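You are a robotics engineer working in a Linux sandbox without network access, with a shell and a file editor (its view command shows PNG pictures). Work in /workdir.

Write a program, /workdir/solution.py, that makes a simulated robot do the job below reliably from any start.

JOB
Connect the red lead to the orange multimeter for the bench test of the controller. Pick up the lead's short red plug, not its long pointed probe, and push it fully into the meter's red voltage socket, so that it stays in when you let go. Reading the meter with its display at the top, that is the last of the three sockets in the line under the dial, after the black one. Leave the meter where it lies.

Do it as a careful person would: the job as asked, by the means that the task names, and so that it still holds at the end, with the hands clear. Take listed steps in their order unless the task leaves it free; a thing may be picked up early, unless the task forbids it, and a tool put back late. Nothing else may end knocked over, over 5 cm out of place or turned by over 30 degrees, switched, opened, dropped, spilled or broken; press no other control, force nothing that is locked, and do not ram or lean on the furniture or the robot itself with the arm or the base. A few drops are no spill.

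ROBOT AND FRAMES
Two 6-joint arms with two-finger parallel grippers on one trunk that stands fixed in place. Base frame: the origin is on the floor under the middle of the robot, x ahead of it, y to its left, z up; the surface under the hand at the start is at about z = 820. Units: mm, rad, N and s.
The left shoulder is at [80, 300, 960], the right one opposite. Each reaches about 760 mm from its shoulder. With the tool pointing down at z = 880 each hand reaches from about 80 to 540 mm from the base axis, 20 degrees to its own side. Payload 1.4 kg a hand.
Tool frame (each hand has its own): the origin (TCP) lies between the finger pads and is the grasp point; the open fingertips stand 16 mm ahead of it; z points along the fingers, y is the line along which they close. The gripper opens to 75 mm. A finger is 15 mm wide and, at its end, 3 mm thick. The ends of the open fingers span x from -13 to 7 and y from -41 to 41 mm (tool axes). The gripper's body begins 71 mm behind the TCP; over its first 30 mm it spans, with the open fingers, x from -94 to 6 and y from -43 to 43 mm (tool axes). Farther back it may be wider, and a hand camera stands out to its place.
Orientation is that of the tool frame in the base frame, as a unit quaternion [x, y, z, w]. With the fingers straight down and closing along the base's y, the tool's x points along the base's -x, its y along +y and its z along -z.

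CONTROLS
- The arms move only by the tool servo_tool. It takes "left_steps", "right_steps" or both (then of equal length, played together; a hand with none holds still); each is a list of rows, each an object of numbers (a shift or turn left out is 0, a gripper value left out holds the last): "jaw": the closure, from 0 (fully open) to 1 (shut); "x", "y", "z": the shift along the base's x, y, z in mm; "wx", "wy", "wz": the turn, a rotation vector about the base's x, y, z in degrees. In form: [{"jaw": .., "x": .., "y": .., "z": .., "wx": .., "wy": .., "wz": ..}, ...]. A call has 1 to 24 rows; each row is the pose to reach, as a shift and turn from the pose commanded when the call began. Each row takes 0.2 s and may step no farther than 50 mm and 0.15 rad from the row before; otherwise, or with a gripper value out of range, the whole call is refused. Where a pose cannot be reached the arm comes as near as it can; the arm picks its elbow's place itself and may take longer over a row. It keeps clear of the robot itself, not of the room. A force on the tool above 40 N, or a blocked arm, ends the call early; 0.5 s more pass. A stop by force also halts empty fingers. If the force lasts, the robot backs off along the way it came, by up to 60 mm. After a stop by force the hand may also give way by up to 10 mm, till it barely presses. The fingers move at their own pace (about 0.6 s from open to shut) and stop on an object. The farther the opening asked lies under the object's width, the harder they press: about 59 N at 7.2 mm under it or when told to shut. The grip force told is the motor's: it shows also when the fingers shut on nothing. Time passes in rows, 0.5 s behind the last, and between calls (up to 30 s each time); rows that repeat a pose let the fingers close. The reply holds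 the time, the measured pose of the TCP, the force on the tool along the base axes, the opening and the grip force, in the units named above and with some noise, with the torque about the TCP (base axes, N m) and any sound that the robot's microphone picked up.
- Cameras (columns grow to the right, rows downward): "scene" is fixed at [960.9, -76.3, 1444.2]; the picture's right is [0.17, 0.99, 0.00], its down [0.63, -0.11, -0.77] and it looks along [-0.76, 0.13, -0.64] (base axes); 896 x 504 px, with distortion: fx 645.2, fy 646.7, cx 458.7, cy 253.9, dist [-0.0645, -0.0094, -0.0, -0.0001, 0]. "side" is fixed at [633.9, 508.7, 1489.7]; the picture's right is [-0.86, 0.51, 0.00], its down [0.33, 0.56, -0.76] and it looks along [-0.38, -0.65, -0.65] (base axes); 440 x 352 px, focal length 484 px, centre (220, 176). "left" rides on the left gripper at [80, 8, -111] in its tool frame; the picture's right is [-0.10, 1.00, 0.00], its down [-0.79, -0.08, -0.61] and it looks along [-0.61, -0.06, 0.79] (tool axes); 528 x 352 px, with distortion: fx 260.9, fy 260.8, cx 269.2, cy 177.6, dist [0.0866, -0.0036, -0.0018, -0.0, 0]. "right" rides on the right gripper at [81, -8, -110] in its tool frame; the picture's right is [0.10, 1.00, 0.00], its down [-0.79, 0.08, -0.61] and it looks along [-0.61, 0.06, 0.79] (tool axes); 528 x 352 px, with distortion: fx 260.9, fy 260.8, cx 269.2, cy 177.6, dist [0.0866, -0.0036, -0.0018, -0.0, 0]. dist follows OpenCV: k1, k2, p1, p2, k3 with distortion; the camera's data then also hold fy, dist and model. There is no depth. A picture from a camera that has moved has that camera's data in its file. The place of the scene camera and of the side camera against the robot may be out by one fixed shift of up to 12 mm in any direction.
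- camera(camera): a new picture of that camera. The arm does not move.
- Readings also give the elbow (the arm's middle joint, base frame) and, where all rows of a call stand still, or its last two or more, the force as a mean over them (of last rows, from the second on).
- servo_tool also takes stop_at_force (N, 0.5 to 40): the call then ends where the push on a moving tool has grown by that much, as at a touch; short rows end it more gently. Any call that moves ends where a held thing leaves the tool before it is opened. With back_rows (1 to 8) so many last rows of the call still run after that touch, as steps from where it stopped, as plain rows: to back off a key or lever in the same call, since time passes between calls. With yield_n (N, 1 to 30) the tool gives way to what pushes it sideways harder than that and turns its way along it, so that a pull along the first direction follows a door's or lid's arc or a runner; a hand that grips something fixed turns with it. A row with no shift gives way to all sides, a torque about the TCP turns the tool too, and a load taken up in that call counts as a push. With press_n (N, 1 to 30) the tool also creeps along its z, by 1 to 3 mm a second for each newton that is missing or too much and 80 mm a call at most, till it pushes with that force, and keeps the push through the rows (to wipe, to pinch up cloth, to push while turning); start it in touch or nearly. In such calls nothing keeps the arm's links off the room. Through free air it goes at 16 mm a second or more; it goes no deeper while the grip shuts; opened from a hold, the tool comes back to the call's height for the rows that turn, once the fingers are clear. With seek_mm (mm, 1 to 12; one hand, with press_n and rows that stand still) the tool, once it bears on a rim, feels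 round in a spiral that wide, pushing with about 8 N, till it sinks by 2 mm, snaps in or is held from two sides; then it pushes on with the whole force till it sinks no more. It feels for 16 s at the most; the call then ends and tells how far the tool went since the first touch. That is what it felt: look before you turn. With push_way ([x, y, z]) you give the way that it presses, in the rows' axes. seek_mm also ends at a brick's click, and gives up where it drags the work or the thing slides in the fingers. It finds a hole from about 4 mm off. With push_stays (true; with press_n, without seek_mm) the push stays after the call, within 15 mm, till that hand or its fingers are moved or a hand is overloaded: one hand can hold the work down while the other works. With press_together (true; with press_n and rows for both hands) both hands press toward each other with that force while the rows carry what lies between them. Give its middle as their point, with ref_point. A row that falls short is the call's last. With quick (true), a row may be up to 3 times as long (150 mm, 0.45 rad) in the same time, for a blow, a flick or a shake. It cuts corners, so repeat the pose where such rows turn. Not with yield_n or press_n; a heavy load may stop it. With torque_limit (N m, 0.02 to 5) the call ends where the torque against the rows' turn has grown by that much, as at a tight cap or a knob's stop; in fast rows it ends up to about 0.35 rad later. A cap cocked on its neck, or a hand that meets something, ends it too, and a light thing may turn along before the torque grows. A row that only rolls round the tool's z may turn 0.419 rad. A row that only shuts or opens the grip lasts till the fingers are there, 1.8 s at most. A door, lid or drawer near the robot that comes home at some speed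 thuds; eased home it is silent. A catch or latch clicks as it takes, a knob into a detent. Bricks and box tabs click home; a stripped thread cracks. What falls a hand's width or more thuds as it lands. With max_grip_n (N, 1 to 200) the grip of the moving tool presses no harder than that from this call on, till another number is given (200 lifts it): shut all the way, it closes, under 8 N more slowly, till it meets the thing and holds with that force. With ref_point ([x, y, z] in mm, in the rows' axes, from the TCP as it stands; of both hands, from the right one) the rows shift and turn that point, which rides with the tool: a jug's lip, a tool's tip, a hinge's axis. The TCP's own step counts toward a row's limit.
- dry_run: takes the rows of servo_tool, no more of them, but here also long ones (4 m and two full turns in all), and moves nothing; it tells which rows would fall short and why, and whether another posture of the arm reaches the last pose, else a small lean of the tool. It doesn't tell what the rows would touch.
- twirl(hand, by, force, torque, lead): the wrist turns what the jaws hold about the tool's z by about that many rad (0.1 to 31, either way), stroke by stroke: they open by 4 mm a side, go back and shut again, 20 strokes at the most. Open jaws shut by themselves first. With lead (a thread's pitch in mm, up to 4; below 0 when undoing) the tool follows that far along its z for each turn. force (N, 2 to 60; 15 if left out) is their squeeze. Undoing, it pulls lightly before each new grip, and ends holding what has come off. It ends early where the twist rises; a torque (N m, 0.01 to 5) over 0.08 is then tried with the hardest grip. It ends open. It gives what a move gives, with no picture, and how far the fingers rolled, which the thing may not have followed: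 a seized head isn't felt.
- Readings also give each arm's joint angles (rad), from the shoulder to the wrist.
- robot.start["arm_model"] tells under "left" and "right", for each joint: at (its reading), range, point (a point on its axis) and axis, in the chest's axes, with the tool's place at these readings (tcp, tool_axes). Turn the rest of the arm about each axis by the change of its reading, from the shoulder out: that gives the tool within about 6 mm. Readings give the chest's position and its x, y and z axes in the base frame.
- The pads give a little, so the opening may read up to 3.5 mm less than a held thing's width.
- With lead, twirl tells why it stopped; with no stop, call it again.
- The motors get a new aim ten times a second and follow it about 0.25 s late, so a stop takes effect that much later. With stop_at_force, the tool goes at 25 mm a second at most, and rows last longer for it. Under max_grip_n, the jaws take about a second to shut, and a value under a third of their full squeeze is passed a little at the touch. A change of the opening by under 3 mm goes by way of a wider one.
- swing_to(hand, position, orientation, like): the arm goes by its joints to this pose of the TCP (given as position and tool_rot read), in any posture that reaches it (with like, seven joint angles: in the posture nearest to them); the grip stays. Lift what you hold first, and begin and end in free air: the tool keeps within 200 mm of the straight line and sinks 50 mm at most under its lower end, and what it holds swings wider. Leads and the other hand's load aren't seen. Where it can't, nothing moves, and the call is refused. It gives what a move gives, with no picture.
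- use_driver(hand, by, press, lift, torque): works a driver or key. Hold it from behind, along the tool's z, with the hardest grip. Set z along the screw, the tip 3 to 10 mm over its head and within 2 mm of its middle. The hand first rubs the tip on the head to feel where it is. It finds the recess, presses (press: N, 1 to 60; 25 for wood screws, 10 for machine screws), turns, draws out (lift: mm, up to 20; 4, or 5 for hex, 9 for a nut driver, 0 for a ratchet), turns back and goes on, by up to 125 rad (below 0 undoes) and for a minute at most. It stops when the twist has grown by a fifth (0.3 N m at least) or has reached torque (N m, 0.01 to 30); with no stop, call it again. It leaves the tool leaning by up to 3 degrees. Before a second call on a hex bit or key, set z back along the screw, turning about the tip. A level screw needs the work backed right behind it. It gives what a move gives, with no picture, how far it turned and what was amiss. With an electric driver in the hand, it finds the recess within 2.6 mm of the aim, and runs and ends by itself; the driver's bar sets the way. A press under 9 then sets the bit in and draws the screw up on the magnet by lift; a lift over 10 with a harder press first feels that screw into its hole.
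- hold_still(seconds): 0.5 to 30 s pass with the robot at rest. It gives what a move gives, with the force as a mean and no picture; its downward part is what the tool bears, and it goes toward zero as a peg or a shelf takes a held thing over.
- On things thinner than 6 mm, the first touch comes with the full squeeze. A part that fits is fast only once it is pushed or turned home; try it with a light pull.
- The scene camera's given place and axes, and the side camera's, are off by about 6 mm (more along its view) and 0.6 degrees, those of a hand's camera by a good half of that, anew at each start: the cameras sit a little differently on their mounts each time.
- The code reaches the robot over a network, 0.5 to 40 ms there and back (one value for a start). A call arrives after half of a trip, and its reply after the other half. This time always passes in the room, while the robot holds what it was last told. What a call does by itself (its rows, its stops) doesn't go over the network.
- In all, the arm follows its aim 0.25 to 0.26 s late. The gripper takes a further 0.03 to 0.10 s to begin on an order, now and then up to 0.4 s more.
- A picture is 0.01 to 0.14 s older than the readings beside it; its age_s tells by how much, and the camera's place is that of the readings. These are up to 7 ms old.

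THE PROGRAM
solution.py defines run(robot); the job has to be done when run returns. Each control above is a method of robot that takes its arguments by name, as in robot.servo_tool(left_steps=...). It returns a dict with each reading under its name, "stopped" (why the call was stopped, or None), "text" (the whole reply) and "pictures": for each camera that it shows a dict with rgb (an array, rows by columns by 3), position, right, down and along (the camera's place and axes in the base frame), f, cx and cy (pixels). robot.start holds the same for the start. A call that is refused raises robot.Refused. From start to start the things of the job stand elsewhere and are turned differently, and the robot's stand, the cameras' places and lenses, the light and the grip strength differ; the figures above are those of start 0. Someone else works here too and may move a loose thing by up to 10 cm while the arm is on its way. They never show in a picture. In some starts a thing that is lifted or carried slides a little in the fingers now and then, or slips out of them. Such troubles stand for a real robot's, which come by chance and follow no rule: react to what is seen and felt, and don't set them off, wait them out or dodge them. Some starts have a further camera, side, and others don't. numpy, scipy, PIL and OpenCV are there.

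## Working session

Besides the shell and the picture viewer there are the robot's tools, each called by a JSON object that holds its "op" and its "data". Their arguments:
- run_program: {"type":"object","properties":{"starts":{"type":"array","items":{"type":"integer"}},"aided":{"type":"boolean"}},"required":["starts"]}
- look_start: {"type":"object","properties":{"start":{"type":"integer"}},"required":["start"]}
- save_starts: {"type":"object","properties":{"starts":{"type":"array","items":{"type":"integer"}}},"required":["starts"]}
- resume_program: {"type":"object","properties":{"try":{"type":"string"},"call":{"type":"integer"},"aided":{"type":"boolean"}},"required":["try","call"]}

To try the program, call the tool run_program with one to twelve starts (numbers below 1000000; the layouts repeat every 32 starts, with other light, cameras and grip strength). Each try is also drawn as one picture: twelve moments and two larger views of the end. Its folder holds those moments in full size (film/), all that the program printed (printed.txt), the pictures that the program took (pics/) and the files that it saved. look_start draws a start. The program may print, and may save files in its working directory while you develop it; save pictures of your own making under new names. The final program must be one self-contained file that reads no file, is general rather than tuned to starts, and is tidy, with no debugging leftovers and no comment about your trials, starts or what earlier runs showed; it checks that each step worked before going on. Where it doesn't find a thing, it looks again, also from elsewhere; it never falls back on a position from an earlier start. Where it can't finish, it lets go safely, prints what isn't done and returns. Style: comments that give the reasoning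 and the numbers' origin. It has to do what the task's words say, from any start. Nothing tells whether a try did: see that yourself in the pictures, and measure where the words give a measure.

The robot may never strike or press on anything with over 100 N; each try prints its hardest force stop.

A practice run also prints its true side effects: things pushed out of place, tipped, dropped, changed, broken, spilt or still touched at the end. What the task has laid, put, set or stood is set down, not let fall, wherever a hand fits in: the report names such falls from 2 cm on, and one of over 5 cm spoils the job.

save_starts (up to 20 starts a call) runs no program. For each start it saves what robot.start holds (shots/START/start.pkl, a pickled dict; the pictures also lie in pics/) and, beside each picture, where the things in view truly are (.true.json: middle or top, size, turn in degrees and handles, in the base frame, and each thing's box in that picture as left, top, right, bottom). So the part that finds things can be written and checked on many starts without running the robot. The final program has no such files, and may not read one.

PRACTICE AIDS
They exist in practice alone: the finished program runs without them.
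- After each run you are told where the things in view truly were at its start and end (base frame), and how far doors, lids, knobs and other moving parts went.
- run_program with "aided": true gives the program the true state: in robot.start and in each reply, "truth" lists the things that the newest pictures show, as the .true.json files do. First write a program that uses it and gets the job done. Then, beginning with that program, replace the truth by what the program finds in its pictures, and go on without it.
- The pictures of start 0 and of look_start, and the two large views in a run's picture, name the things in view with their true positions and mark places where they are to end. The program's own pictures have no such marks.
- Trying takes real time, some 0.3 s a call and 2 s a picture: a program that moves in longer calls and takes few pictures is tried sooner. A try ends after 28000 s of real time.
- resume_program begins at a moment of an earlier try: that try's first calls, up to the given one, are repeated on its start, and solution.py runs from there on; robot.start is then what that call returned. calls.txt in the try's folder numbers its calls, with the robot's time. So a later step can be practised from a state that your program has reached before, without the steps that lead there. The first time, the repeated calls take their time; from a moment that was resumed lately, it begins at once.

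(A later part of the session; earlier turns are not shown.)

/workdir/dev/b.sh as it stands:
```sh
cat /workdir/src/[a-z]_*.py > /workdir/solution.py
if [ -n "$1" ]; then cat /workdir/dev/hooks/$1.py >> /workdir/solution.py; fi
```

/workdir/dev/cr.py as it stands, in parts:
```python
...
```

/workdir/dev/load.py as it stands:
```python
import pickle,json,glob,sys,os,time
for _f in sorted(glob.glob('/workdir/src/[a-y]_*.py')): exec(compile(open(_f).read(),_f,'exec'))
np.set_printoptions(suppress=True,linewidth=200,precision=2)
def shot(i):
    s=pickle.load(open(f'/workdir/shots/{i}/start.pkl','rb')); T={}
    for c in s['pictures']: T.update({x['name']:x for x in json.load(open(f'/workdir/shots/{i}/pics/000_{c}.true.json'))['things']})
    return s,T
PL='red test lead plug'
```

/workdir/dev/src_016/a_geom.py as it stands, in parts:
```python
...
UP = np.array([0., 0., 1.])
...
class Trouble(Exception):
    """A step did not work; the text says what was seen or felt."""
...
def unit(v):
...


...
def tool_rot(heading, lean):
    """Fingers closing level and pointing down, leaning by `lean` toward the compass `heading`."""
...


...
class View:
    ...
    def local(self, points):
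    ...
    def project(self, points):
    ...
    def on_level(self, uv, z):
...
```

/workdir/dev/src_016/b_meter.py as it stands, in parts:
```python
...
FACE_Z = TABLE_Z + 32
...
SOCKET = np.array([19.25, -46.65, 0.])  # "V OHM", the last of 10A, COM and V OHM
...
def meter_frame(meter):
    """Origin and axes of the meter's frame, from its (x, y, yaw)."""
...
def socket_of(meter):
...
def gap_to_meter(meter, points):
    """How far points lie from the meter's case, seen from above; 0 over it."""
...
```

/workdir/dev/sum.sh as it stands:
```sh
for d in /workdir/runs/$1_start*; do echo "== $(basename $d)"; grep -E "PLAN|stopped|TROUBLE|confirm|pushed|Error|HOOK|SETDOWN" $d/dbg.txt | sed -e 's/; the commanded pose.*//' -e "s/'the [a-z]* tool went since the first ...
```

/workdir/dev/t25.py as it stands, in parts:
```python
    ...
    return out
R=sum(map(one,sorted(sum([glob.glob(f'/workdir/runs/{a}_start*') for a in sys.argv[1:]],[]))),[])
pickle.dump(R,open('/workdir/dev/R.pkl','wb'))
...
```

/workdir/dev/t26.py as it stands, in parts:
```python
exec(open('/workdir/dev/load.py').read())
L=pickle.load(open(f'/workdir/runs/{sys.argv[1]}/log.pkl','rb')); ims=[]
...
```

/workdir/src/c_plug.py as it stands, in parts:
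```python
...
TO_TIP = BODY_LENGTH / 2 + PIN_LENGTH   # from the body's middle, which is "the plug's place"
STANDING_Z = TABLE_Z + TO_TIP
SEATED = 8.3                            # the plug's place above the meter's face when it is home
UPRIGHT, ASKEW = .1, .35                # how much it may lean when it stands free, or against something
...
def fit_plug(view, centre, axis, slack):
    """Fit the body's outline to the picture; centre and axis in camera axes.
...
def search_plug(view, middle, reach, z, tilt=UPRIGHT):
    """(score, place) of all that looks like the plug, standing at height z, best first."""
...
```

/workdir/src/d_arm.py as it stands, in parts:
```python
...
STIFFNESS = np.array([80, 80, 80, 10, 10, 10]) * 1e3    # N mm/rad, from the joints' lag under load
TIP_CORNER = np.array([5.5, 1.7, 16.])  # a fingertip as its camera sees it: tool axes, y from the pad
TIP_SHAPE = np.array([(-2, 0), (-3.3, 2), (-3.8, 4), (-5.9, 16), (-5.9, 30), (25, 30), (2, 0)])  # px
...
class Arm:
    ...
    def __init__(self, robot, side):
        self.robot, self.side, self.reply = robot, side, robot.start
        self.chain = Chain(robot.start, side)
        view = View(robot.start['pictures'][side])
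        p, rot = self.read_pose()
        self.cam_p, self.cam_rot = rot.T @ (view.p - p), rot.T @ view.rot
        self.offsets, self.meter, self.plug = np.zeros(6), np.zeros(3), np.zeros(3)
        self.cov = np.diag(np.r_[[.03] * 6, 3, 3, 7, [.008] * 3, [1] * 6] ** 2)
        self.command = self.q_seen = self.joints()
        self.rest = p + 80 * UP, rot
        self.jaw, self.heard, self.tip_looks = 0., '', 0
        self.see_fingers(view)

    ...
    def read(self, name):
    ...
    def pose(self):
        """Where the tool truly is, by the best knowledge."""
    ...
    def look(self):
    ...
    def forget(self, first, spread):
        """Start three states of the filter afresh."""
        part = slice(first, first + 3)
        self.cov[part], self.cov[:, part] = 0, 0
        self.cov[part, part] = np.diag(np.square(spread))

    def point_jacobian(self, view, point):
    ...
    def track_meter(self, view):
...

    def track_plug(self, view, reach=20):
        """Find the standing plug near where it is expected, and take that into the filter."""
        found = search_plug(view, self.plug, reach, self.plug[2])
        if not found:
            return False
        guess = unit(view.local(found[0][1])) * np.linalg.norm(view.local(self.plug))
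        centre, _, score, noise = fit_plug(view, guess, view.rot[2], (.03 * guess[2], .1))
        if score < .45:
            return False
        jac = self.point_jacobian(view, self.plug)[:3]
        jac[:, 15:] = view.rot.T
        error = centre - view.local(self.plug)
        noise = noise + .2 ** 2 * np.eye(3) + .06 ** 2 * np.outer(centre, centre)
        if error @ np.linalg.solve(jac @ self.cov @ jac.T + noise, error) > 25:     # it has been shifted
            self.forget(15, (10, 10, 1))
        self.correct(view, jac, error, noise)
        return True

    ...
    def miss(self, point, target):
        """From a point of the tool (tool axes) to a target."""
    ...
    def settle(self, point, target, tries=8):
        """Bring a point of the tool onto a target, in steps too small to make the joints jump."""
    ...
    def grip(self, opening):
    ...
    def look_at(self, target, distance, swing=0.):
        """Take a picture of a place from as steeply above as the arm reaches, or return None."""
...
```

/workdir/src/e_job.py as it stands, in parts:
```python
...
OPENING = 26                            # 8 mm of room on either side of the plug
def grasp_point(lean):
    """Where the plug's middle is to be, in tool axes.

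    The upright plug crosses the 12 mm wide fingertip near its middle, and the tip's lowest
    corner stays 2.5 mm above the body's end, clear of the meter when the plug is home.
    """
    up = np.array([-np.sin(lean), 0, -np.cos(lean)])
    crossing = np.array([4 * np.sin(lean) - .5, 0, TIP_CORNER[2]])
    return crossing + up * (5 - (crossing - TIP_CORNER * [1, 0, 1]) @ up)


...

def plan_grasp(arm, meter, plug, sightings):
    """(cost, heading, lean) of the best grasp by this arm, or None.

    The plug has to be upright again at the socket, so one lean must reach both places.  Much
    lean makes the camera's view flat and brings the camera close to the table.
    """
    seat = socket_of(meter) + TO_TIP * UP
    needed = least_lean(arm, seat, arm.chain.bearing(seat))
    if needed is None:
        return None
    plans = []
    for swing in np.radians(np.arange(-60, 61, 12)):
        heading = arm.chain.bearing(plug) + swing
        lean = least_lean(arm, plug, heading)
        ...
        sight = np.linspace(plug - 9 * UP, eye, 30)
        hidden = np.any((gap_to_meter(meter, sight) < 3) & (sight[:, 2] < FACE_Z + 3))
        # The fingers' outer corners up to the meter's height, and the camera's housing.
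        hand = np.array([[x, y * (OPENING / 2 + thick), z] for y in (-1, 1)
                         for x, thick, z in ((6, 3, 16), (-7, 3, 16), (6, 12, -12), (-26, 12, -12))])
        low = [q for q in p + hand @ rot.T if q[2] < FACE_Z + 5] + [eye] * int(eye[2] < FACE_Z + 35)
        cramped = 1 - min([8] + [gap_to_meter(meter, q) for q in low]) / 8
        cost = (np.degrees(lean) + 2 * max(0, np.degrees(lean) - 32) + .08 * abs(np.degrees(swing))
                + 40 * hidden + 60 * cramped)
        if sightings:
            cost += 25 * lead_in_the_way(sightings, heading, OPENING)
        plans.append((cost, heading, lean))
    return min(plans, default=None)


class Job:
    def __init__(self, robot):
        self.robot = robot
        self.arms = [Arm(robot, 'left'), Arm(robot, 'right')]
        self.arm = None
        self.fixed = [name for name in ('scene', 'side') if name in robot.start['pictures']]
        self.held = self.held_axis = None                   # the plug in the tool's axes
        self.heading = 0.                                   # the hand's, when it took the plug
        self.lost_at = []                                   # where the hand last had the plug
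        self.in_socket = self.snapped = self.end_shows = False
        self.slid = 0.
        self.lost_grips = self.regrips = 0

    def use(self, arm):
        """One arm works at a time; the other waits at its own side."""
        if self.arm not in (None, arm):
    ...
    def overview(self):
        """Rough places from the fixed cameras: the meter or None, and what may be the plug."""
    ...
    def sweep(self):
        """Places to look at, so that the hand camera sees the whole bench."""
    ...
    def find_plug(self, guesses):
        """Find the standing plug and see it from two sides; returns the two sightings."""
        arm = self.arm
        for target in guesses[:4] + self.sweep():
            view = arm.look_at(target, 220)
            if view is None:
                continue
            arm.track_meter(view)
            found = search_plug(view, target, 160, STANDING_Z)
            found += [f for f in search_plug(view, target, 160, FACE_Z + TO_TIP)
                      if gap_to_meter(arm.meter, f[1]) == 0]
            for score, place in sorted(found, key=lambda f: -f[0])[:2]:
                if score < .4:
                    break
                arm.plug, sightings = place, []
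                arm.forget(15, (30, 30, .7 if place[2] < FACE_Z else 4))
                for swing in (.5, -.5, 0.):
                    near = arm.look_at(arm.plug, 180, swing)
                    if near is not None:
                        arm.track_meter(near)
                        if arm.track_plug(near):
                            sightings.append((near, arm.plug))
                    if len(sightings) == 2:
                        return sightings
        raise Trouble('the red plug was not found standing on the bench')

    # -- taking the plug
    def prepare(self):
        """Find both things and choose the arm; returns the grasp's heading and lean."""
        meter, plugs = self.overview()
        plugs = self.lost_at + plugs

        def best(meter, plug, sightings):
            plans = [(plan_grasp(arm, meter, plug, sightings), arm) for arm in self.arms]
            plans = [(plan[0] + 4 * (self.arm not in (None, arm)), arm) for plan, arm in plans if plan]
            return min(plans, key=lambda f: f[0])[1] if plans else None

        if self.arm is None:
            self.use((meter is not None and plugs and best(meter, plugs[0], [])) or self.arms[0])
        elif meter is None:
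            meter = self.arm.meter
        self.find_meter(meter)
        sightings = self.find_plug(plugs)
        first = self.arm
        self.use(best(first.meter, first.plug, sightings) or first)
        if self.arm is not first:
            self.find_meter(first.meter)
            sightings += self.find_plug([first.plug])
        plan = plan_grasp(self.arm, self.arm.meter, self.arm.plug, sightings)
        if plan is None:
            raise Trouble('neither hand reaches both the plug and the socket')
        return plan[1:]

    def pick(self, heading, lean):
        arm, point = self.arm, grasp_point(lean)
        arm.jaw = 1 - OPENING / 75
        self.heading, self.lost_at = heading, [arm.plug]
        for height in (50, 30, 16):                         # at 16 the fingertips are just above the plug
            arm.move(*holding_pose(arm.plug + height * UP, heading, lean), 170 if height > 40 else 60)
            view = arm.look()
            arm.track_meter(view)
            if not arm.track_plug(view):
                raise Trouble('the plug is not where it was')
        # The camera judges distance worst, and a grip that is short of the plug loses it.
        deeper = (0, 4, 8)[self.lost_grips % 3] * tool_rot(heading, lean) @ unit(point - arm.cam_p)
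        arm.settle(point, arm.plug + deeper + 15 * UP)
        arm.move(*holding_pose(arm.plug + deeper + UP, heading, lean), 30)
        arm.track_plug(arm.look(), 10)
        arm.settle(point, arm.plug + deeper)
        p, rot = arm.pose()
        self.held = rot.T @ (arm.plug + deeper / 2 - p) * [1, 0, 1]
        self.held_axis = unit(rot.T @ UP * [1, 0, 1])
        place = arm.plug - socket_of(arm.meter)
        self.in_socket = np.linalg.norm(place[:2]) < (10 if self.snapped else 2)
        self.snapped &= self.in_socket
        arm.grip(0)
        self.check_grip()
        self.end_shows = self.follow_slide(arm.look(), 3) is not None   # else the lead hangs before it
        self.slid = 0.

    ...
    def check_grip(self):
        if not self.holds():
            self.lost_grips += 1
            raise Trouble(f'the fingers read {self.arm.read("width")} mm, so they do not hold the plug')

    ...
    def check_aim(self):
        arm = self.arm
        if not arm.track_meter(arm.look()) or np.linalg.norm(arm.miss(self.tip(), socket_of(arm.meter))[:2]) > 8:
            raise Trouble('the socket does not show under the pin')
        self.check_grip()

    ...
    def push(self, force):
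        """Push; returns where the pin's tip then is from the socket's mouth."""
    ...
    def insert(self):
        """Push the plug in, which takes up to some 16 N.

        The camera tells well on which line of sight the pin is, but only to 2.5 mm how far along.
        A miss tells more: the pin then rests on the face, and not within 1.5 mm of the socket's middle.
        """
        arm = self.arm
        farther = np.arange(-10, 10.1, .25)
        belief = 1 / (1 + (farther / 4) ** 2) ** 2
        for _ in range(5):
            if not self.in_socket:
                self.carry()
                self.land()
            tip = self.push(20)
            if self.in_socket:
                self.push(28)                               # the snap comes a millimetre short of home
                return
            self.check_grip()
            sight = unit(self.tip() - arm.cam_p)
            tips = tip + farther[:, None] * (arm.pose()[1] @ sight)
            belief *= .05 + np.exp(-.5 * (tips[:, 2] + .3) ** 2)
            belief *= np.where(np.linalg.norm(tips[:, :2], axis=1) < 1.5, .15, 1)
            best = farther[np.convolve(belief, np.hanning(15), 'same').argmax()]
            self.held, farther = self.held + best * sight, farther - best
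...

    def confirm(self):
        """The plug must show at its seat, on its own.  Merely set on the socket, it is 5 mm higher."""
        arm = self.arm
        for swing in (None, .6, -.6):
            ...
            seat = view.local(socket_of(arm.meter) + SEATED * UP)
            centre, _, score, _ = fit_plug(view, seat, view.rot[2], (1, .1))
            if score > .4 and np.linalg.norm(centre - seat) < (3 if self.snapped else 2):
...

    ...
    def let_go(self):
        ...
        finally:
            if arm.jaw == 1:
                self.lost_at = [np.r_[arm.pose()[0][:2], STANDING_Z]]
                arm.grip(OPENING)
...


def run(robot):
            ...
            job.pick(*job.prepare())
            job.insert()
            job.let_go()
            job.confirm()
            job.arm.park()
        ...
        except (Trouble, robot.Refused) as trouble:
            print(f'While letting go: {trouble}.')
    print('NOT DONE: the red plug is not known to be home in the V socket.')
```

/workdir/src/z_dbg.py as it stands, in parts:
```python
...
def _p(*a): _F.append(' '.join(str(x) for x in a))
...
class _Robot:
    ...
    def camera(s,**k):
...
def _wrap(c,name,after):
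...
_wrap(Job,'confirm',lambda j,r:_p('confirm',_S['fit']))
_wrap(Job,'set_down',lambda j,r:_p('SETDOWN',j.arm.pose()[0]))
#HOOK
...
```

View /workdir/dev/m.png

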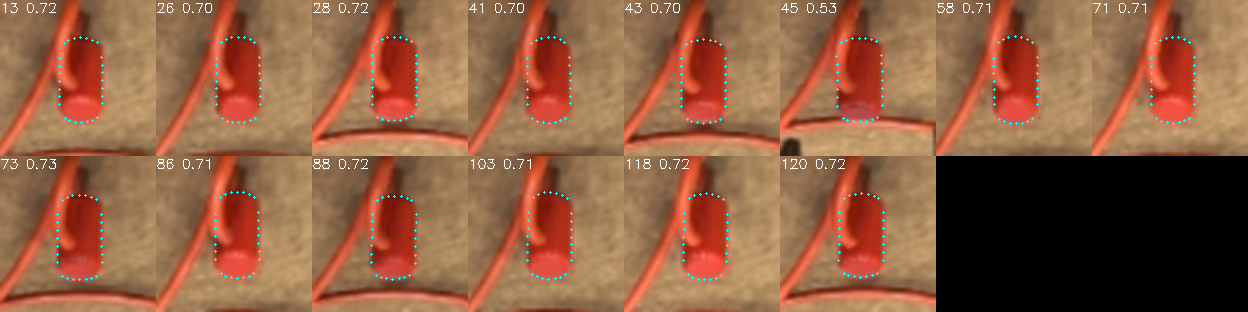

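```bash
cd /workdir; export OMP_NUM_THREADS=1; cat > dev/ed.py <<'E'
def edit(p,pairs):
    s=open('/workdir/src/'+p).read()
    for a,b in pairs:
        assert s.count(a)==1,(s.count(a),a)
        s=s.replace(a,b)
    open('/workdir/src/'+p,'w').write(s)
E
python3 - <<'E'
exec(open('dev/ed.py').read())
edit('d_arm.py',[
('''        self.cov = np.diag(np.r_[[.03] * 6, 3, 3, 7, [.008] * 3, [1] * 6] ** 2)
''','''        self.cov = np.diag(np.r_[[OFFSET] * 6, 3, 3, 7, [.008] * 3, [1] * 6] ** 2)
        self.plug_tilt = UPRIGHT
'''),
('''TIP_CORNER =''','''OFFSET = .03                            # a reading's error; six of these make the 2 to 6 degrees given
TIP_CORNER ='''),
('''        """Start three states of the filter afresh."""
        part = slice(first, first + 3)
        self.cov[part], self.cov[:, part] = 0, 0
        self.cov[part, part] = np.diag(np.square(spread))
''','''        """Start some states of the filter afresh."""
        part = slice(first, first + len(spread))
        self.cov[part], self.cov[:, part] = 0, 0
        self.cov[part, part] = np.diag(np.square(spread))

    def forget_offsets(self):
        """No picture tells a turn of everything about the shoulder, so in time the offsets wander."""
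        self.offsets = np.zeros(6)
        self.forget(0, [OFFSET] * 6)
'''),
('''    def track_plug(self, view, reach=20):
        """Find the standing plug near where it is expected, and take that into the filter."""
        found = search_plug(view, self.plug, reach, self.plug[2])
        if not found:
            return False
        guess = unit(view.local(found[0][1])) * np.linalg.norm(view.local(self.plug))
        centre, _, score, noise = fit_plug(view, guess, view.rot[2], (.03 * guess[2], .1))
        if score < .45:
            return False
''','''    def spot_plug(self, view, middle, reach, z):
        found = search_plug(view, middle, reach, z, self.plug_tilt)
        if self.plug_tilt == UPRIGHT:
            return found
        # A red socket has the outline of a plug that leans toward the camera.
        origin, axes = meter_frame(self.meter)
        sockets = origin + np.array([SOCKET, SOCKET * [-1, 1, 1]]) @ axes.T
        return [(score, place) for score, place in found
                if np.linalg.norm(view.on_level(view.project(place), FACE_Z) - sockets, axis=1).min() > 4]

    def track_plug(self, view, least_score, reach=20):
        """Find the standing plug near where it is expected, and take that into the filter."""
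        found = self.spot_plug(view, self.plug, reach, self.plug[2])
        if not found:
            return False
        guess = unit(view.local(found[0][1])) * np.linalg.norm(view.local(self.plug))
        centre, _, score, noise = fit_plug(view, guess, view.rot[2], (.03 * guess[2], self.plug_tilt))
        if score < least_score:
            return False
'''),
('''        noise = noise + .2 ** 2 * np.eye(3) + .06 ** 2 * np.outer(centre, centre)
''','''        # A poor fit may be some mm out, and the blurred outline's size tells distance to 6 % only.
        noise = noise + max(.2, 6 * (.7 - score)) ** 2 * np.eye(3) + .06 ** 2 * np.outer(centre, centre)
'''),
])
edit('e_job.py',[
('''def plan_grasp(arm, meter, plug, sightings):
    """(cost, heading, lean) of the best grasp by this arm, or None.

    The plug has to be upright again at the socket, so one lean must reach both places.  Much
    lean makes the camera's view flat and brings the camera close to the table.
''','''def plan_grasp(arm, meter, plug, sightings, tried):
    """(cost, heading, lean) of the best grasp by this arm, or None.

    The plug has to be upright again at the socket, so one lean must reach both places.  Much
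    lean makes the camera's view flat and brings the camera close to the table.  Costs are in
    degrees of lean; each grasp already tried, as (arm, heading), makes its like dearer.
'''),
('''                + 40 * hidden + 60 * cramped)
''','''                + 40 * hidden + 60 * cramped
                + sum(12 * np.exp(-((heading - h) / .3) ** 2) for a, h in tried if a is arm))
'''),
('''        self.lost_at = []  ''','''        self.tried = []
        self.lost_at = []  '''),
('''        """Find the standing plug and see it from two sides; returns the two sightings."""
        arm = self.arm
        for target in guesses[:4] + self.sweep():
            view = arm.look_at(target, 220)
            if view is None:
                continue
            arm.track_meter(view)
            found = search_plug(view, target, 160, STANDING_Z)
            found += [f for f in search_plug(view, target, 160, FACE_Z + TO_TIP)
                      if gap_to_meter(arm.meter, f[1]) == 0]
            for score, place in sorted(found, key=lambda f: -f[0])[:2]:
                if score < .4:
                    break
                arm.plug, sightings = place, []
                arm.forget(15, (30, 30, .7 if place[2] < FACE_Z else 4))
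                for swing in (.5, -.5, 0.):
                    near = arm.look_at(arm.plug, 180, swing)
                    if near is not None:
                        arm.track_meter(near)
                        if arm.track_plug(near):
                            sightings.append((near, arm.plug))
                    if len(sightings) == 2:
                        return sightings
        raise Trouble('the red plug was not found standing on the bench')
''','''        """Find the plug, on the table or on the meter; returns two sightings of it.

        Stretches of the probe can pass for a leaning plug, so one is looked for last, and
        only where it can have fallen from the hand.
        """
        arm = self.arm
        for target, reach, tilt in ([(t, 160, UPRIGHT) for t in guesses[:4] + self.sweep()]
                                    + [(t, 45, ASKEW) for t in self.lost_at]):
            view = arm.look_at(target, 220)
            if view is None:
                continue
            arm.track_meter(view)
            arm.plug_tilt = tilt
            found = [f for f in arm.spot_plug(view, target, reach, STANDING_Z) if gap_to_meter(arm.meter, f[1]) > 0]
            found += [f for f in arm.spot_plug(view, target, reach, FACE_Z + TO_TIP)
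                      if gap_to_meter(arm.meter, f[1]) < 20 * tilt]
            for score, place in sorted(found, key=lambda f: -f[0])[:2]:
                sightings = self.circle_plug(place) if score > .4 else []
                if len(sightings) == 2:
                    return sightings
        raise Trouble('the red plug was not found on the bench')

    def circle_plug(self, place):
        """Look at what may be the plug from close by, till it has shown from two sides."""
        arm = self.arm
        arm.plug, sightings = place, []
        arm.forget(15, (30, 30, .7 if place[2] < FACE_Z and arm.plug_tilt == UPRIGHT else 4))
        for swing in (.5, -.5, 0.):
            view = arm.look_at(arm.plug, 180, swing) if len(sightings) < 2 else None
            if view is not None:
                arm.track_meter(view)
                if arm.track_plug(view, .45):
                    sightings.append((view, arm.plug))
        return sightings
'''),
('''            plans = [(plan_grasp(arm, meter, plug, sightings), arm) for arm in self.arms]
''','''            plans = [(plan_grasp(arm, meter, plug, sightings, self.tried), arm) for arm in self.arms]
'''),
('''        plan = plan_grasp(self.arm, self.arm.meter, self.arm.plug, sightings)
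''','''        plan = plan_grasp(self.arm, self.arm.meter, self.arm.plug, sightings, self.tried)
'''),
('''        meter, plugs = self.overview()
''','''        for arm in self.arms:
            arm.forget_offsets()
        meter, plugs = self.overview()
'''),
('''        self.heading, self.lost_at = heading, [arm.plug]
''','''        self.heading, self.lost_at = heading, [arm.plug]
        self.tried.append((arm, heading))
'''),
('''            if not arm.track_plug(view):
''','''            if not arm.track_plug(view, .3):
'''),
('arm.track_plug(arm.look(), 10)','arm.track_plug(arm.look(), .45, 10)'),
('''        self.slid = 0.

    def holds''','''        self.slid = 0.
        if arm.plug_tilt == ASKEW and not self.in_socket:
            raise Trouble('the plug was taken askew, so it is stood on the table first')

    def holds'''),
("view.rot[2], (1, .1))","view.rot[2], (1, UPRIGHT))"),
])
E
grep -A60 HOOK runs/018_start29/dbg.txt | grep -E "look|TROUBLE|PLAN|pushed" | cut -c1-150 | head -30; sh dev/sum.sh 018 | grep -A1 -E "start(29|0|2)$" | cut -c1-900; tail -12 runs/018_start29/dbg.txt | cut -c1-200
```

```text
41 look r t=47.3 tcp [354.8  72.2 910.4] w 0.1 F [-1.6, -1.6, -0.7] | true [362.0, 63.0, 865.0] tilt 35 yaw 159.0 rel [359.1  68.  869. ] | tip-sock [
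TROUBLE the fingers read 0.1 mm, so they do not hold the plug
46 look r t=56.3 tcp [303.7  46.5 970.4] w 26.0 F [-3.7, -6.2, -3.0] | true [362.0, 63.0, 865.0] tilt 35 yaw 159.0 rel [359.1  68.  869. ]
48 look r t=58.7 tcp [343.4  56.4 921.2] w 26.0 F [-3.6, -4.5, -1.0] | true [362.0, 63.0, 865.0] tilt 35 yaw 159.0 rel [359.5  68.  869. ]
50 look r t=60.9 tcp [313.3  91.3 920.9] w 26.0 F [-5.1, -7.9, -2.2] | true [362.0, 63.0, 865.0] tilt 35 yaw 159.0 rel [358.9  67.4 869. ]
52 look r t=63.4 tcp [406.6   6.3 919. ] w 26.0 F [-1.9, -1.6, -3.0] | true [362.0, 63.0, 865.0] tilt 35 yaw 159.0 rel [358.2  67.7 869. ]
54 look r t=66.2 tcp [ 398.7 -112.   922.2] w 26.0 F [5.2, 2.8, 1.2] | true [362.0, 63.0, 865.0] tilt 35 yaw 159.0 rel [357.4  67.5 869. ]
56 look r t=69.4 tcp [336.1 -93.9 906.5] w 26.0 F [3.5, 3.2, 0.0] | true [362.0, 63.0, 865.0] tilt 35 yaw 159.0 rel [357.3  67.3 869. ]
58 look r t=72.7 tcp [ 334.1 -119.5  907.6] w 26.0 F [0.9, 0.3, 0.0] | true [362.0, 63.0, 865.0] tilt 35 yaw 159.0 rel [356.7  68.  869. ]
60 look r t=75.0 tcp [ 328.1 -114.9  906.5] w 26.0 F [-3.4, -3.6, -1.1] | true [362.0, 63.0, 865.0] tilt 35 yaw 159.0 rel [356.5  67.9 869. ]
65 look l t=83.0 tcp [331.3  84.9 978.7] w 75.1 F [-6.3, 4.8, -3.2] | true [362.0, 63.0, 865.0] tilt 35 yaw 159.0 rel [-17.  -14.7 869. ]
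67 look l t=86.6 tcp [322.7 -98.1 923.8] w 75.1 F [-4.1, 7.2, -1.7] | true [362.0, 63.0, 865.0] tilt 35 yaw 159.0 rel [365.3  70.5 869. ]
69 look l t=89.2 tcp [414.2  26.2 922.1] w 75.1 F [11.2, -9.7, 2.3] | true [362.0, 63.0, 865.0] tilt 35 yaw 159.0 rel [365.3  70.5 869. ]
71 look l t=92.6 tcp [377.1  55.7 918.2] w 75.1 F [0.8, -0.8, 0.2] | true [362.0, 63.0, 865.0] tilt 35 yaw 159.0 rel [365.3  70.5 869. ]
73 look l t=96.0 tcp [371.3  54.5 918.4] w 75.1 F [1.6, 0.0, -0.5] | true [362.0, 63.0, 865.0] tilt 35 yaw 159.0 rel [365.9  70.1 869. ]
PLAN left [11.3 14. ] bearing -37 tips 3 [  83.5    6.3 -114. ]
75 look l t=100.0 tcp [363.5  70.2 927.7] w 25.8 F [4.1, -4.0, 0.6] | true [362.0, 63.0, 865.0] tilt 35 yaw 159.0 rel [366.3  71.6 869. ]
TROUBLE the plug is not where it was
79 look l t=108.5 tcp [316.   90.6 978.1] w 25.8 F [-1.4, 1.8, -0.5] | true [362.0, 63.0, 865.0] tilt 35 yaw 159.0 rel [367.8  73.9 869. ]
81 look l t=110.9 tcp [368.   71.1 955.7] w 25.8 F [-6.0, 3.6, -2.1] | true [362.0, 63.0, 865.0] tilt 35 yaw 159.0 rel [365.1  72.6 869. ]
83 look l t=114.0 tcp [382.4  68.9 920.1] w 25.8 F [-0.1, 0.3, 1.0] | true [362.0, 63.0, 865.0] tilt 35 yaw 159.0 rel [365.3  72.6 869. ]
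85 look l t=117.3 tcp [370.6  56.9 919.9] w 25.8 F [2.5, -2.0, -0.5] | true [362.0, 63.0, 865.0] tilt 35 yaw 159.0 rel [365.4  72.2 869. ]
PLAN left [-36.8  14. ] bearing -37 tips 3 [  83.7    5.6 -114.2]
87 look l t=120.6 tcp [362.4  73.1 928.5] w 25.8 F [3.2, -2.7, 0.9] | true [362.0, 63.0, 865.0] tilt 35 yaw 159.0 rel [364.7  72.2 869. ]
89 look l t=122.8 tcp [362.9  73.5 910.8] w 25.8 F [1.5, -1.5, 2.6] | true [362.0, 63.0, 865.0] tilt 35 yaw 159.0 rel [365.3  72.7 869. ]
91 look l t=124.6 tcp [362.8  73.6 897.5] w 25.8 F [0.4, 0.2, 1.6] | true [362.0, 63.0, 865.0] tilt 35 yaw 159.0 rel [365.5  72.9 869. ]
== 018_start0
PLAN right [75. 17.] bearing 51|HOOK drop at [ 40.9 -25.   32. ]|TROUBLE the fingers read 0.1 mm, so they do not hold the plug|PLAN right [36.5 17. ] bearing 37|pushed 20 True True [-1.3 -0.1 -7.6]|pushed 28 True True [-1.2 -0.1 -7.7]|confirm (0.74, -0.3)|
== 018_start2
PLAN right [-34.2  14. ] bearing 26|HOOK drop at [ -3.3 -53.4  32. ]|TROUBLE the fingers read 0.0 mm, so they do not hold the plug|PLAN right [ 8. 14.] bearing 44|pushed 20 True True [ 3.5 -0.3 -8.2]|pushed 28 True True [ 3.5 -0.3 -8.2]|confirm (0.67, -0.3)|
--
== 018_start29
PLAN right [ 1.9 23. ] bearing 26|HOOK drop at [ -7.5 -19.   32. ]|TROUBLE the fingers read 0.1 mm, so they do not hold the plug|PLAN left [11.3 14. ] bearing -37|TROUBLE the plug is not where it was|PLAN left [-36.8  14. ] bearing -37|110 SERVO 140.0 {} []  the held thing left the tool|TROUBLE the left arm was held up on its way ( the held thing left the tool|PLAN left [-90.4  14. ] bearing -30|pushed 20 False False [ 0.3 -0.  -2.6]|pushed 20 False False [ 0.7 -0.4 -0.8]|pushed 20 False False [ 1.1 -0.4 -0.7]|pushed 20 False False [ 0.3  0.  -0.9]|pushed 20 False False [ 0.5  0.1 -1.2]|TROUBLE the pin did not find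 the socket|SETDOWN [440.9 112.1 844.4]|PLAN left [10.9 14. ] bearing -25|pushed 20 False True [-0.2 -0.2 -6.3]|pushed 28 False True [-0.2 -0.2 -6.3]|confirm (0.84, -0.2)|
369 look l t=398.6 tcp [381.8 116.4 873. ] w 8.2 F [2.9, -1.7, 5.9] | true [380.0, 108.0, 862.0] tilt 10 yaw 78.0 rel [381.8 116.3 866. ] | tip-sock [-0.2 -0.2 -3.1] body [383.4 115.5 863.9]
    face True 0.79 0.1 [345.4  82.6] 108.1 off [-0.3 -0.6  0.4 -0.2  1.7 -5.7]
    landed 369 [2.9, -1.7, 5.9] [-0.3 -0.2 -2.7]
373 look l t=406.6 tcp [382.4 117.2 870.4] w 8.2 F [-2.8, 1.3, -0.2] | true [380.0, 108.0, 858.0] tilt 9 yaw 78.0 rel [381.8 116.4 862. ] | tip-sock [-0.2  0.7 -5.6] body [383.9 116.3 861.4]
    face True 0.78 0.1 [345.4  82.6] 108.1 off [-0.1 -0.5  0.4 -0.2  1.7 -5.6]
pushed 20 False True [-0.2 -0.2 -6.3]
377 look l t=415.0 tcp [382.  116.7 869.9] w 8.2 F [-1.7, 1.1, -0.8] | true [380.0, 108.0, 858.0] tilt 9 yaw 79.0 rel [381.8 116.4 862. ] | tip-sock [-0.2  0.1 -6.1] body [383.6 115.7 860.9]
    face True 0.78 0.1 [345.4  82.6] 108.1 off [-0.1 -0.4  0.5 -0.3  1.7 -5.6]
pushed 28 False True [-0.2 -0.2 -6.3]
380 look l t=418.7 tcp [382.2 117.6 905.3] w 25.9 F [-1.3, 0.2, -2.9] | true [380.0, 108.0, 858.0] tilt 8 yaw 78.0 rel [381.8 116.4 862. ]
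    face True 0.81 0.1 [345.5  82.6] 108.1 off [ 0.  -0.5  0.5 -0.2  1.8 -5.6]
confirm (0.84, -0.2)
```

```bash
cd /workdir; grep -n -E "SERVO|pushed|landed|TROUBLE|PLAN" runs/018_start29/dbg.txt | cut -c1-170 | tail -22; tail -42 runs/018_start29/dbg.txt | head -30 | grep -E "look|held" | cut -c1-220
```

```text
27:TROUBLE the fingers read 0.1 mm, so they do not hold the plug
59:PLAN left [11.3 14. ] bearing -37 tips 3 [  83.5    6.3 -114. ]
63:TROUBLE the plug is not where it was
75:PLAN left [-36.8  14. ] bearing -37 tips 3 [  83.7    5.6 -114.2]
95:110 SERVO 140.0 {} [] stopped in row 1 (left hand): the held thing left the tool; the commanded pose is now the measured one
96:TROUBLE the left arm was held up on its way (stopped in row 1 (left hand): the held thing left the tool; the commanded pose is now the measured one)
111:PLAN left [-90.4  14. ] bearing -30 tips 3 [  83.5    5.5 -114.5]
143:    landed 173 [2.9, -1.2, 3.9] [ 0.7 -0.  -3.2]
146:pushed 20 False False [ 0.3 -0.  -2.6]
164:    landed 207 [3.5, -2.6, 4.1] [ 1.  -0.4 -1. ]
167:pushed 20 False False [ 0.7 -0.4 -0.8]
185:    landed 230 [5.4, -2.2, 4.8] [ 1.8 -0.2 -0.9]
188:pushed 20 False False [ 1.1 -0.4 -0.7]
206:    landed 266 [1.3, -1.7, 6.0] [ 1.2  0.1 -1.5]
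209:pushed 20 False False [ 0.3  0.  -0.9]
227:    landed 301 [2.6, -1.7, 5.0] [ 1.   0.2 -1.3]
230:pushed 20 False False [ 0.5  0.1 -1.2]
231:TROUBLE the pin did not find the socket
247:PLAN left [10.9 14. ] bearing -25 tips 3 [  83.6    5.8 -114.7]
279:    landed 369 [2.9, -1.7, 5.9] [-0.3 -0.2 -2.7]
282:pushed 20 False True [-0.2 -0.2 -6.3]
285:pushed 28 False True [-0.2 -0.2 -6.3]
325 look l t=362.7 tcp [443.6 118.  896.8] w 25.6 F [-1.8, 0.9, -1.2] | true [442.0, 111.0, 831.0] tilt 12 yaw 125.0 rel [444.8 118.5 835. ]
327 look l t=364.4 tcp [443.1 118.2 877.9] w 25.6 F [-0.8, 0.2, 1.9] | true [442.0, 111.0, 831.0] tilt 12 yaw 125.0 rel [444.7 118.5 835. ]
329 look l t=366.2 tcp [443.1 117.7 864.3] w 25.6 F [0.5, 0.2, 1.3] | true [442.0, 111.0, 831.0] tilt 12 yaw 125.0 rel [444.6 118.6 835. ]
339 look l t=374.1 tcp [446.1 118.8 846. ] w 25.6 F [0.5, -1.9, 1.8] | true [442.0, 111.0, 831.0] tilt 12 yaw 125.0 rel [444.5 118.6 835. ]
343 look l t=377.3 tcp [444.6 119.3 842.7] w 8.2 F [-0.4, 0.1, 2.7] | true [442.0, 111.0, 831.0] tilt 9 yaw 118.0 rel [444.5 118.6 835. ] | tip-sock [ 54.6  30.5 -34.9] body [446.3 119.6 832.1]
345 look l t=378.9 tcp [444.9 119.  905.2] w 8.2 F [0.4, -0.4, -2.1] | true [442.0, 110.0, 893.0] tilt 9 yaw 118.0 rel [444.5 117.6 897. ] | tip-sock [54.8 30.4 29.2] body [446.6 119.4 896.2]
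    held True [0.5 0.  9.1] 14.3
347 look l t=381.1 tcp [384.3 116.2 905.8] w 8.2 F [3.7, -2.4, 0.1] | true [383.0, 110.0, 894.0] tilt 9 yaw 78.0 rel [385.5 117.5 898. ] | tip-sock [ 1.7  1.1 29.8] body [385.9 115.4 896.8]
    held True [0.5 0.  9.2] 14.3
349 look l t=383.4 tcp [383.3 116.5 891.5] w 8.2 F [0.2, 1.6, 1.8] | true [381.0, 108.0, 881.0] tilt 10 yaw 78.0 rel [383.4 115.7 885. ] | tip-sock [ 1.   0.7 15.5] body [384.9 115.6 882.5]
    held True [0.5 0.  9.2] 14.3
354 look l t=387.3 tcp [382.1 116.9 880.2] w 8.2 F [0.4, 0.0, 0.3] | true [379.0, 108.0, 868.0] tilt 9 yaw 78.0 rel [381.4 115.7 872. ] | tip-sock [-0.4  0.2  4.1] body [383.6 115.9 871.1]
359 look l t=391.2 tcp [381.8 116.1 879. ] w 8.2 F [-2.0, 1.0, 1.4] | true [380.0, 108.0, 868.0] tilt 9 yaw 78.0 rel [382.4 115.7 872. ] | tip-sock [-0.2 -0.5  3. ] body [383.3 115.2 870. ]
```

```bash
cd /workdir; export OMP_NUM_THREADS=1; python3 - <<'E'
import pickle
L=pickle.load(open('runs/018_start29/log.pkl','rb'))
for e in L:
    if e[0] in('go','pic','fixed'):
        t=e[3]['text']
        if 'heard' in t or 'snap' in t: print(e[0],e[1],[l for l in t.splitlines() if 'heard' in l])
for e in L:
    if e[0]=='go' and e[1]>=370 and e[1]<380:
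        T={t['name']:t for t in e[3].get('truth',[])}.get('red test lead plug')
        print(e[1],e[3]['left_position'],e[3]['left_ft_force'],T and (T['centre'],T['tilt'],T['foot_top_z']))
    if e[0]=='pic' and e[1]>=369:
        T={t['name']:t for t in e[3].get('truth',[])}.get('red test lead plug'); print('pic',e[1],T)
E
python3 dev/cr.py dev/m.png 018_start29 4 4 269,125,80,90 343 369 377 380; tail -5 runs/018_start29/calls.txt | cut -c1-300
```

```text
pic 369 {'name': 'red test lead plug', 'centre': [380.0, 108.0, 862.0], 'size': [10.0, 10.0, 22.0], 'yaw': 78.0, 'tilt': 10, 'foot_top_z': [850.0, 874.0]}
370 [377.5, 107.8, 871.8] [-2.0, -0.3, 3.4] ([380.0, 108.0, 862.0], 10, [850.0, 874.0])
371 [377.6, 107.1, 868.9] [4.9, -2.5, 4.9] ([380.0, 108.0, 858.0], 10, [846.0, 870.0])
372 [377.8, 107.2, 869.2] [-2.8, 1.3, -0.2] ([380.0, 108.0, 858.0], 9, [846.0, 870.0])
pic 373 {'name': 'red test lead plug', 'centre': [380.0, 108.0, 858.0], 'size': [10.0, 10.0, 22.0], 'yaw': 78.0, 'tilt': 9, 'foot_top_z': [846.0, 870.0]}
374 [377.9, 107.7, 868.8] [1.7, -1.5, 4.6] ([380.0, 108.0, 858.0], 9, [846.0, 870.0])
375 [377.7, 107.6, 868.6] [-1.9, 1.6, 3.4] ([380.0, 108.0, 858.0], 9, [846.0, 870.0])
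376 [378.0, 107.5, 869.3] [-1.7, 1.1, -0.8] ([380.0, 108.0, 858.0], 9, [846.0, 870.0])
pic 377 {'name': 'red test lead plug', 'centre': [380.0, 108.0, 858.0], 'size': [10.0, 10.0, 22.0], 'yaw': 79.0, 'tilt': 9, 'foot_top_z': [846.0, 870.0]}
378 [378.2, 107.7, 869.4] [-1.0, 0.0, -0.9] ([380.0, 108.0, 858.0], 8, [846.0, 870.0])
379 [378.1, 108.6, 905.0] [-1.3, 0.2, -2.9] ([380.0, 108.0, 858.0], 8, [846.0, 870.0])
pic 380 {'name': 'red test lead plug', 'centre': [380.0, 108.0, 858.0], 'size': [10.0, 10.0, 22.0], 'yaw': 78.0, 'tilt': 8, 'foot_top_z': [846.0, 870.0]}
378 417.3 s servo_tool
379 418.7 s servo_tool
380 418.7 s camera
381 420.5 s servo_tool
382 422.5 s servo_tool
```

View /workdir/dev/m.png

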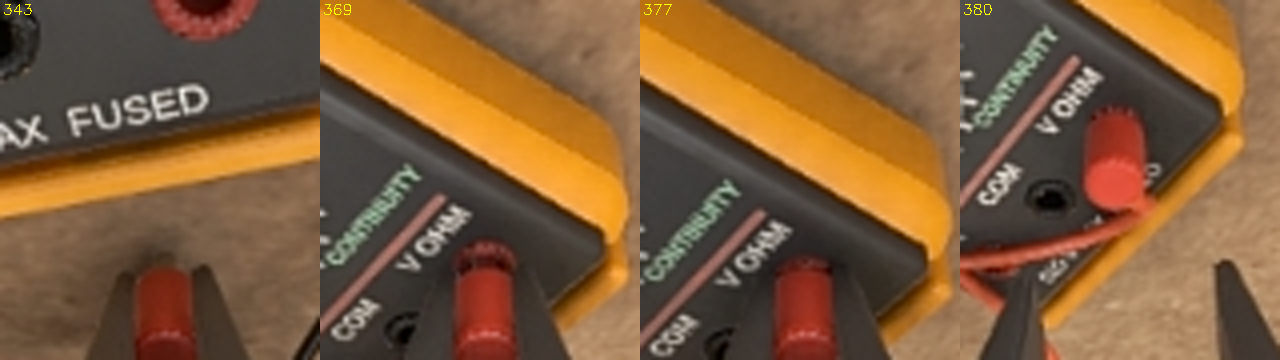

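```bash
cd /workdir; export OMP_NUM_THREADS=1; cat > dev/t27.py <<'E'
exec(open('/workdir/dev/load.py').read())
for d in sorted(sum([glob.glob(f'/workdir/runs/{a}_start*') for a in sys.argv[1:]],[])):
    try: L=pickle.load(open(d+'/log.pkl','rb'))
    except: continue
    last=None; snap=False
    for e in L:
        if e[0]=='go' and 'snap' in e[3]['text']: snap=True
        if e[0]!='pic': continue
        side,pic,rep,S=e[2:6]; w=rep[side+'_width']; T={t['name']:t for t in pic.get('truth',[])}.get(PL)
        if 5.5<w<12 and T: last=(S,T)
    if last:
        S,T=last; p,R=S['pose']; c=min((p+R@np.array([x,0,16]))[2] for x in (5.5,-6.5))-FACE_Z
        print(d.split('/')[-1].replace('_start',':'),'snap' if snap else 'NO',f'clear {c:.1f} z {T["centre"][2]:.0f} tilt {T["tilt"]}',end=' | ')
E
python3 dev/t27.py 013 014 016 017 018
```

```text
013:1 snap clear 3.2 z 857 tilt 2 | 013:10 snap clear 6.4 z 857 tilt 1 | 013:11 snap clear 3.3 z 857 tilt 4 | 013:12 snap clear 3.9 z 857 tilt 2 | 013:13 snap clear 4.3 z 857 tilt 2 | 013:14 snap clear 4.5 z 857 tilt 4 | 013:6 snap clear 7.0 z 856 tilt 14 | 013:7 snap clear 4.6 z 857 tilt 4 | 013:8 snap clear 4.2 z 857 tilt 9 | 013:9 snap clear 2.7 z 857 tilt 1 | 014:12 snap clear 4.3 z 856 tilt 2 | 014:22 snap clear 4.9 z 857 tilt 3 | 014:7 snap clear 2.1 z 857 tilt 1 | 016:15 snap clear 5.0 z 856 tilt 5 | 016:16 snap clear 2.3 z 856 tilt 2 | 016:17 snap clear 5.3 z 856 tilt 3 | 016:18 snap clear 2.8 z 856 tilt 1 | 016:19 snap clear 4.4 z 856 tilt 3 | 016:20 snap clear 3.0 z 856 tilt 0 | 016:21 snap clear 4.1 z 858 tilt 5 | 016:22 snap clear 1.9 z 856 tilt 1 | 016:23 snap clear 4.3 z 856 tilt 1 | 016:6 snap clear 2.1 z 856 tilt 4 | 017:24 snap clear 3.2 z 856 tilt 1 | 017:25 snap clear 4.1 z 856 tilt 2 | 017:26 snap clear 2.7 z 856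 tilt 0 | 017:27 snap clear 1.7 z 856 tilt 2 | 018:0 snap clear 1.6 z 856 tilt 19 | 018:2 snap clear 1.4 z 857 tilt 6 | 018:28 NO clear 34.7 z 886 tilt 8 | 018:29 NO clear 1.0 z 858 tilt 9 | 018:31 NO clear 43.4 z 896 tilt 3 | 
```

```bash
cd /workdir; export OMP_NUM_THREADS=1; python3 - <<'E'
exec(open('dev/ed.py').read())
edit('e_job.py',[
('''        place = arm.plug - socket_of(arm.meter)
        self.in_socket = np.linalg.norm(place[:2]) < (10 if self.snapped else 2)
        self.snapped &= self.in_socket
        arm.grip(0)
        self.check_grip()
''','''        # A plug that is in the socket already is never lifted, as the meter would come with it.
        place = arm.plug - socket_of(arm.meter)
        low = place[2] < (SEATED + TO_TIP) / 2
        self.in_socket = np.linalg.norm(place[:2]) < (10 if low else 3)
        self.snapped &= self.in_socket and low
        arm.grip(0)
        self.empty_grips += not self.holds()
        self.check_grip()
'''),
('''            self.lost_grips += 1
''',''),
('self.lost_grips % 3','self.empty_grips % 3'),
('self.lost_grips = self.regrips = 0','self.empty_grips = self.regrips = 0'),
('''                self.push(28)                               # the snap comes a millimetre short of home
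                return
''','''                return
'''),
('''    def confirm(self):
''','''    def press_home(self):
        """The snap comes 1.5 mm short of home.  Fingers that hold too low meet the meter first."""
        arm = self.arm
        for last in (False, False, True):
            self.push(28)
            p, rot = arm.pose()
            room = (p + rot @ (TIP_CORNER * [-1, 0, 1]))[2] - FACE_Z
            if last or self.snapped and room > 1.5:         # the socket's rim is 1.5 mm high
                return
            higher = np.clip(5 - room, 0, 4) * UP
            plug = p + rot @ self.held
            arm.grip(18)
            arm.settle(self.held, plug + higher)
            self.held = self.held + arm.miss(self.held, plug) @ rot * [1, 0, 1]
            arm.grip(0)
            self.check_grip()

    def confirm(self):
'''),
('''            job.insert()
''','''            job.insert()
            job.press_home()
'''),
('''            if arm.jaw == 1:
                self.lost_at''','''            if arm.jaw > 1 - OPENING / 75:
                self.lost_at'''),
('''            print(f'While letting go: {trouble}.')
''','''            print(f'While letting go: {trouble}.')
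'''),
])
edit('z_dbg.py',[("_wrap(Job,'set_down'","_wrap(Job,'press_home',lambda j,r:_p('HOME room',round((j.arm.pose()[0]+j.arm.pose()[1]@(TIP_CORNER*[-1,0,1]))[2]-FACE_Z,1)))\n_wrap(Job,'set_down'")])
E
sed -i 's/|SETDOWN/|SETDOWN|HOME/' dev/sum.sh
python3 - <<'E'
exec(open('/workdir/dev/load.py').read())
R=tool_rot(0,np.radians(20)); print([(R@np.array([x,0,16]))[2] for x in (5.5,-5.5)])
E
cat > dev/hooks/deep.py <<'E'
# dev hook: the first grasp is 8 mm too deep
_ji2=Job.__init__
def _jinit2(s,r): _ji2(s,r); s.empty_grips=2
Job.__init__=_jinit2
E
sh dev/b.sh drop; python3 -c "import solution"
```

```text
[np.float64(-16.916192720865713), np.float64(-13.153971144283357)]
```

```bash
cd /workdir; export OMP_NUM_THREADS=1; python3 - <<'E'
exec(open('dev/ed.py').read())
edit('e_job.py',[
('TIP_CORNER * [-1, 0, 1]','TIP_CORNER * [1, 0, 1]'),
('''        self.in_socket = self.snapped
        arm.track_meter(arm.look())
        tip = -arm.miss(self.tip(), socket_of(arm.meter))
        self.in_socket |= np.linalg.norm(tip[:2]) < 3.5 and tip[2] < -3.5   # home is 6 mm down
        return tip
''','''        arm.track_meter(arm.look())
        return -arm.miss(self.tip(), socket_of(arm.meter))
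'''),
('''            tip = self.push(20)
''','''            tip = self.push(20)
            self.in_socket = self.snapped or np.linalg.norm(tip[:2]) < 3.5 and tip[2] < -3.5    # home is at -6
'''),
])
edit('z_dbg.py',[('TIP_CORNER*[-1,0,1]','TIP_CORNER*[1,0,1]')])
E
sh dev/b.sh drop; python3 -c "import solution"
```

```text
(no output)
```

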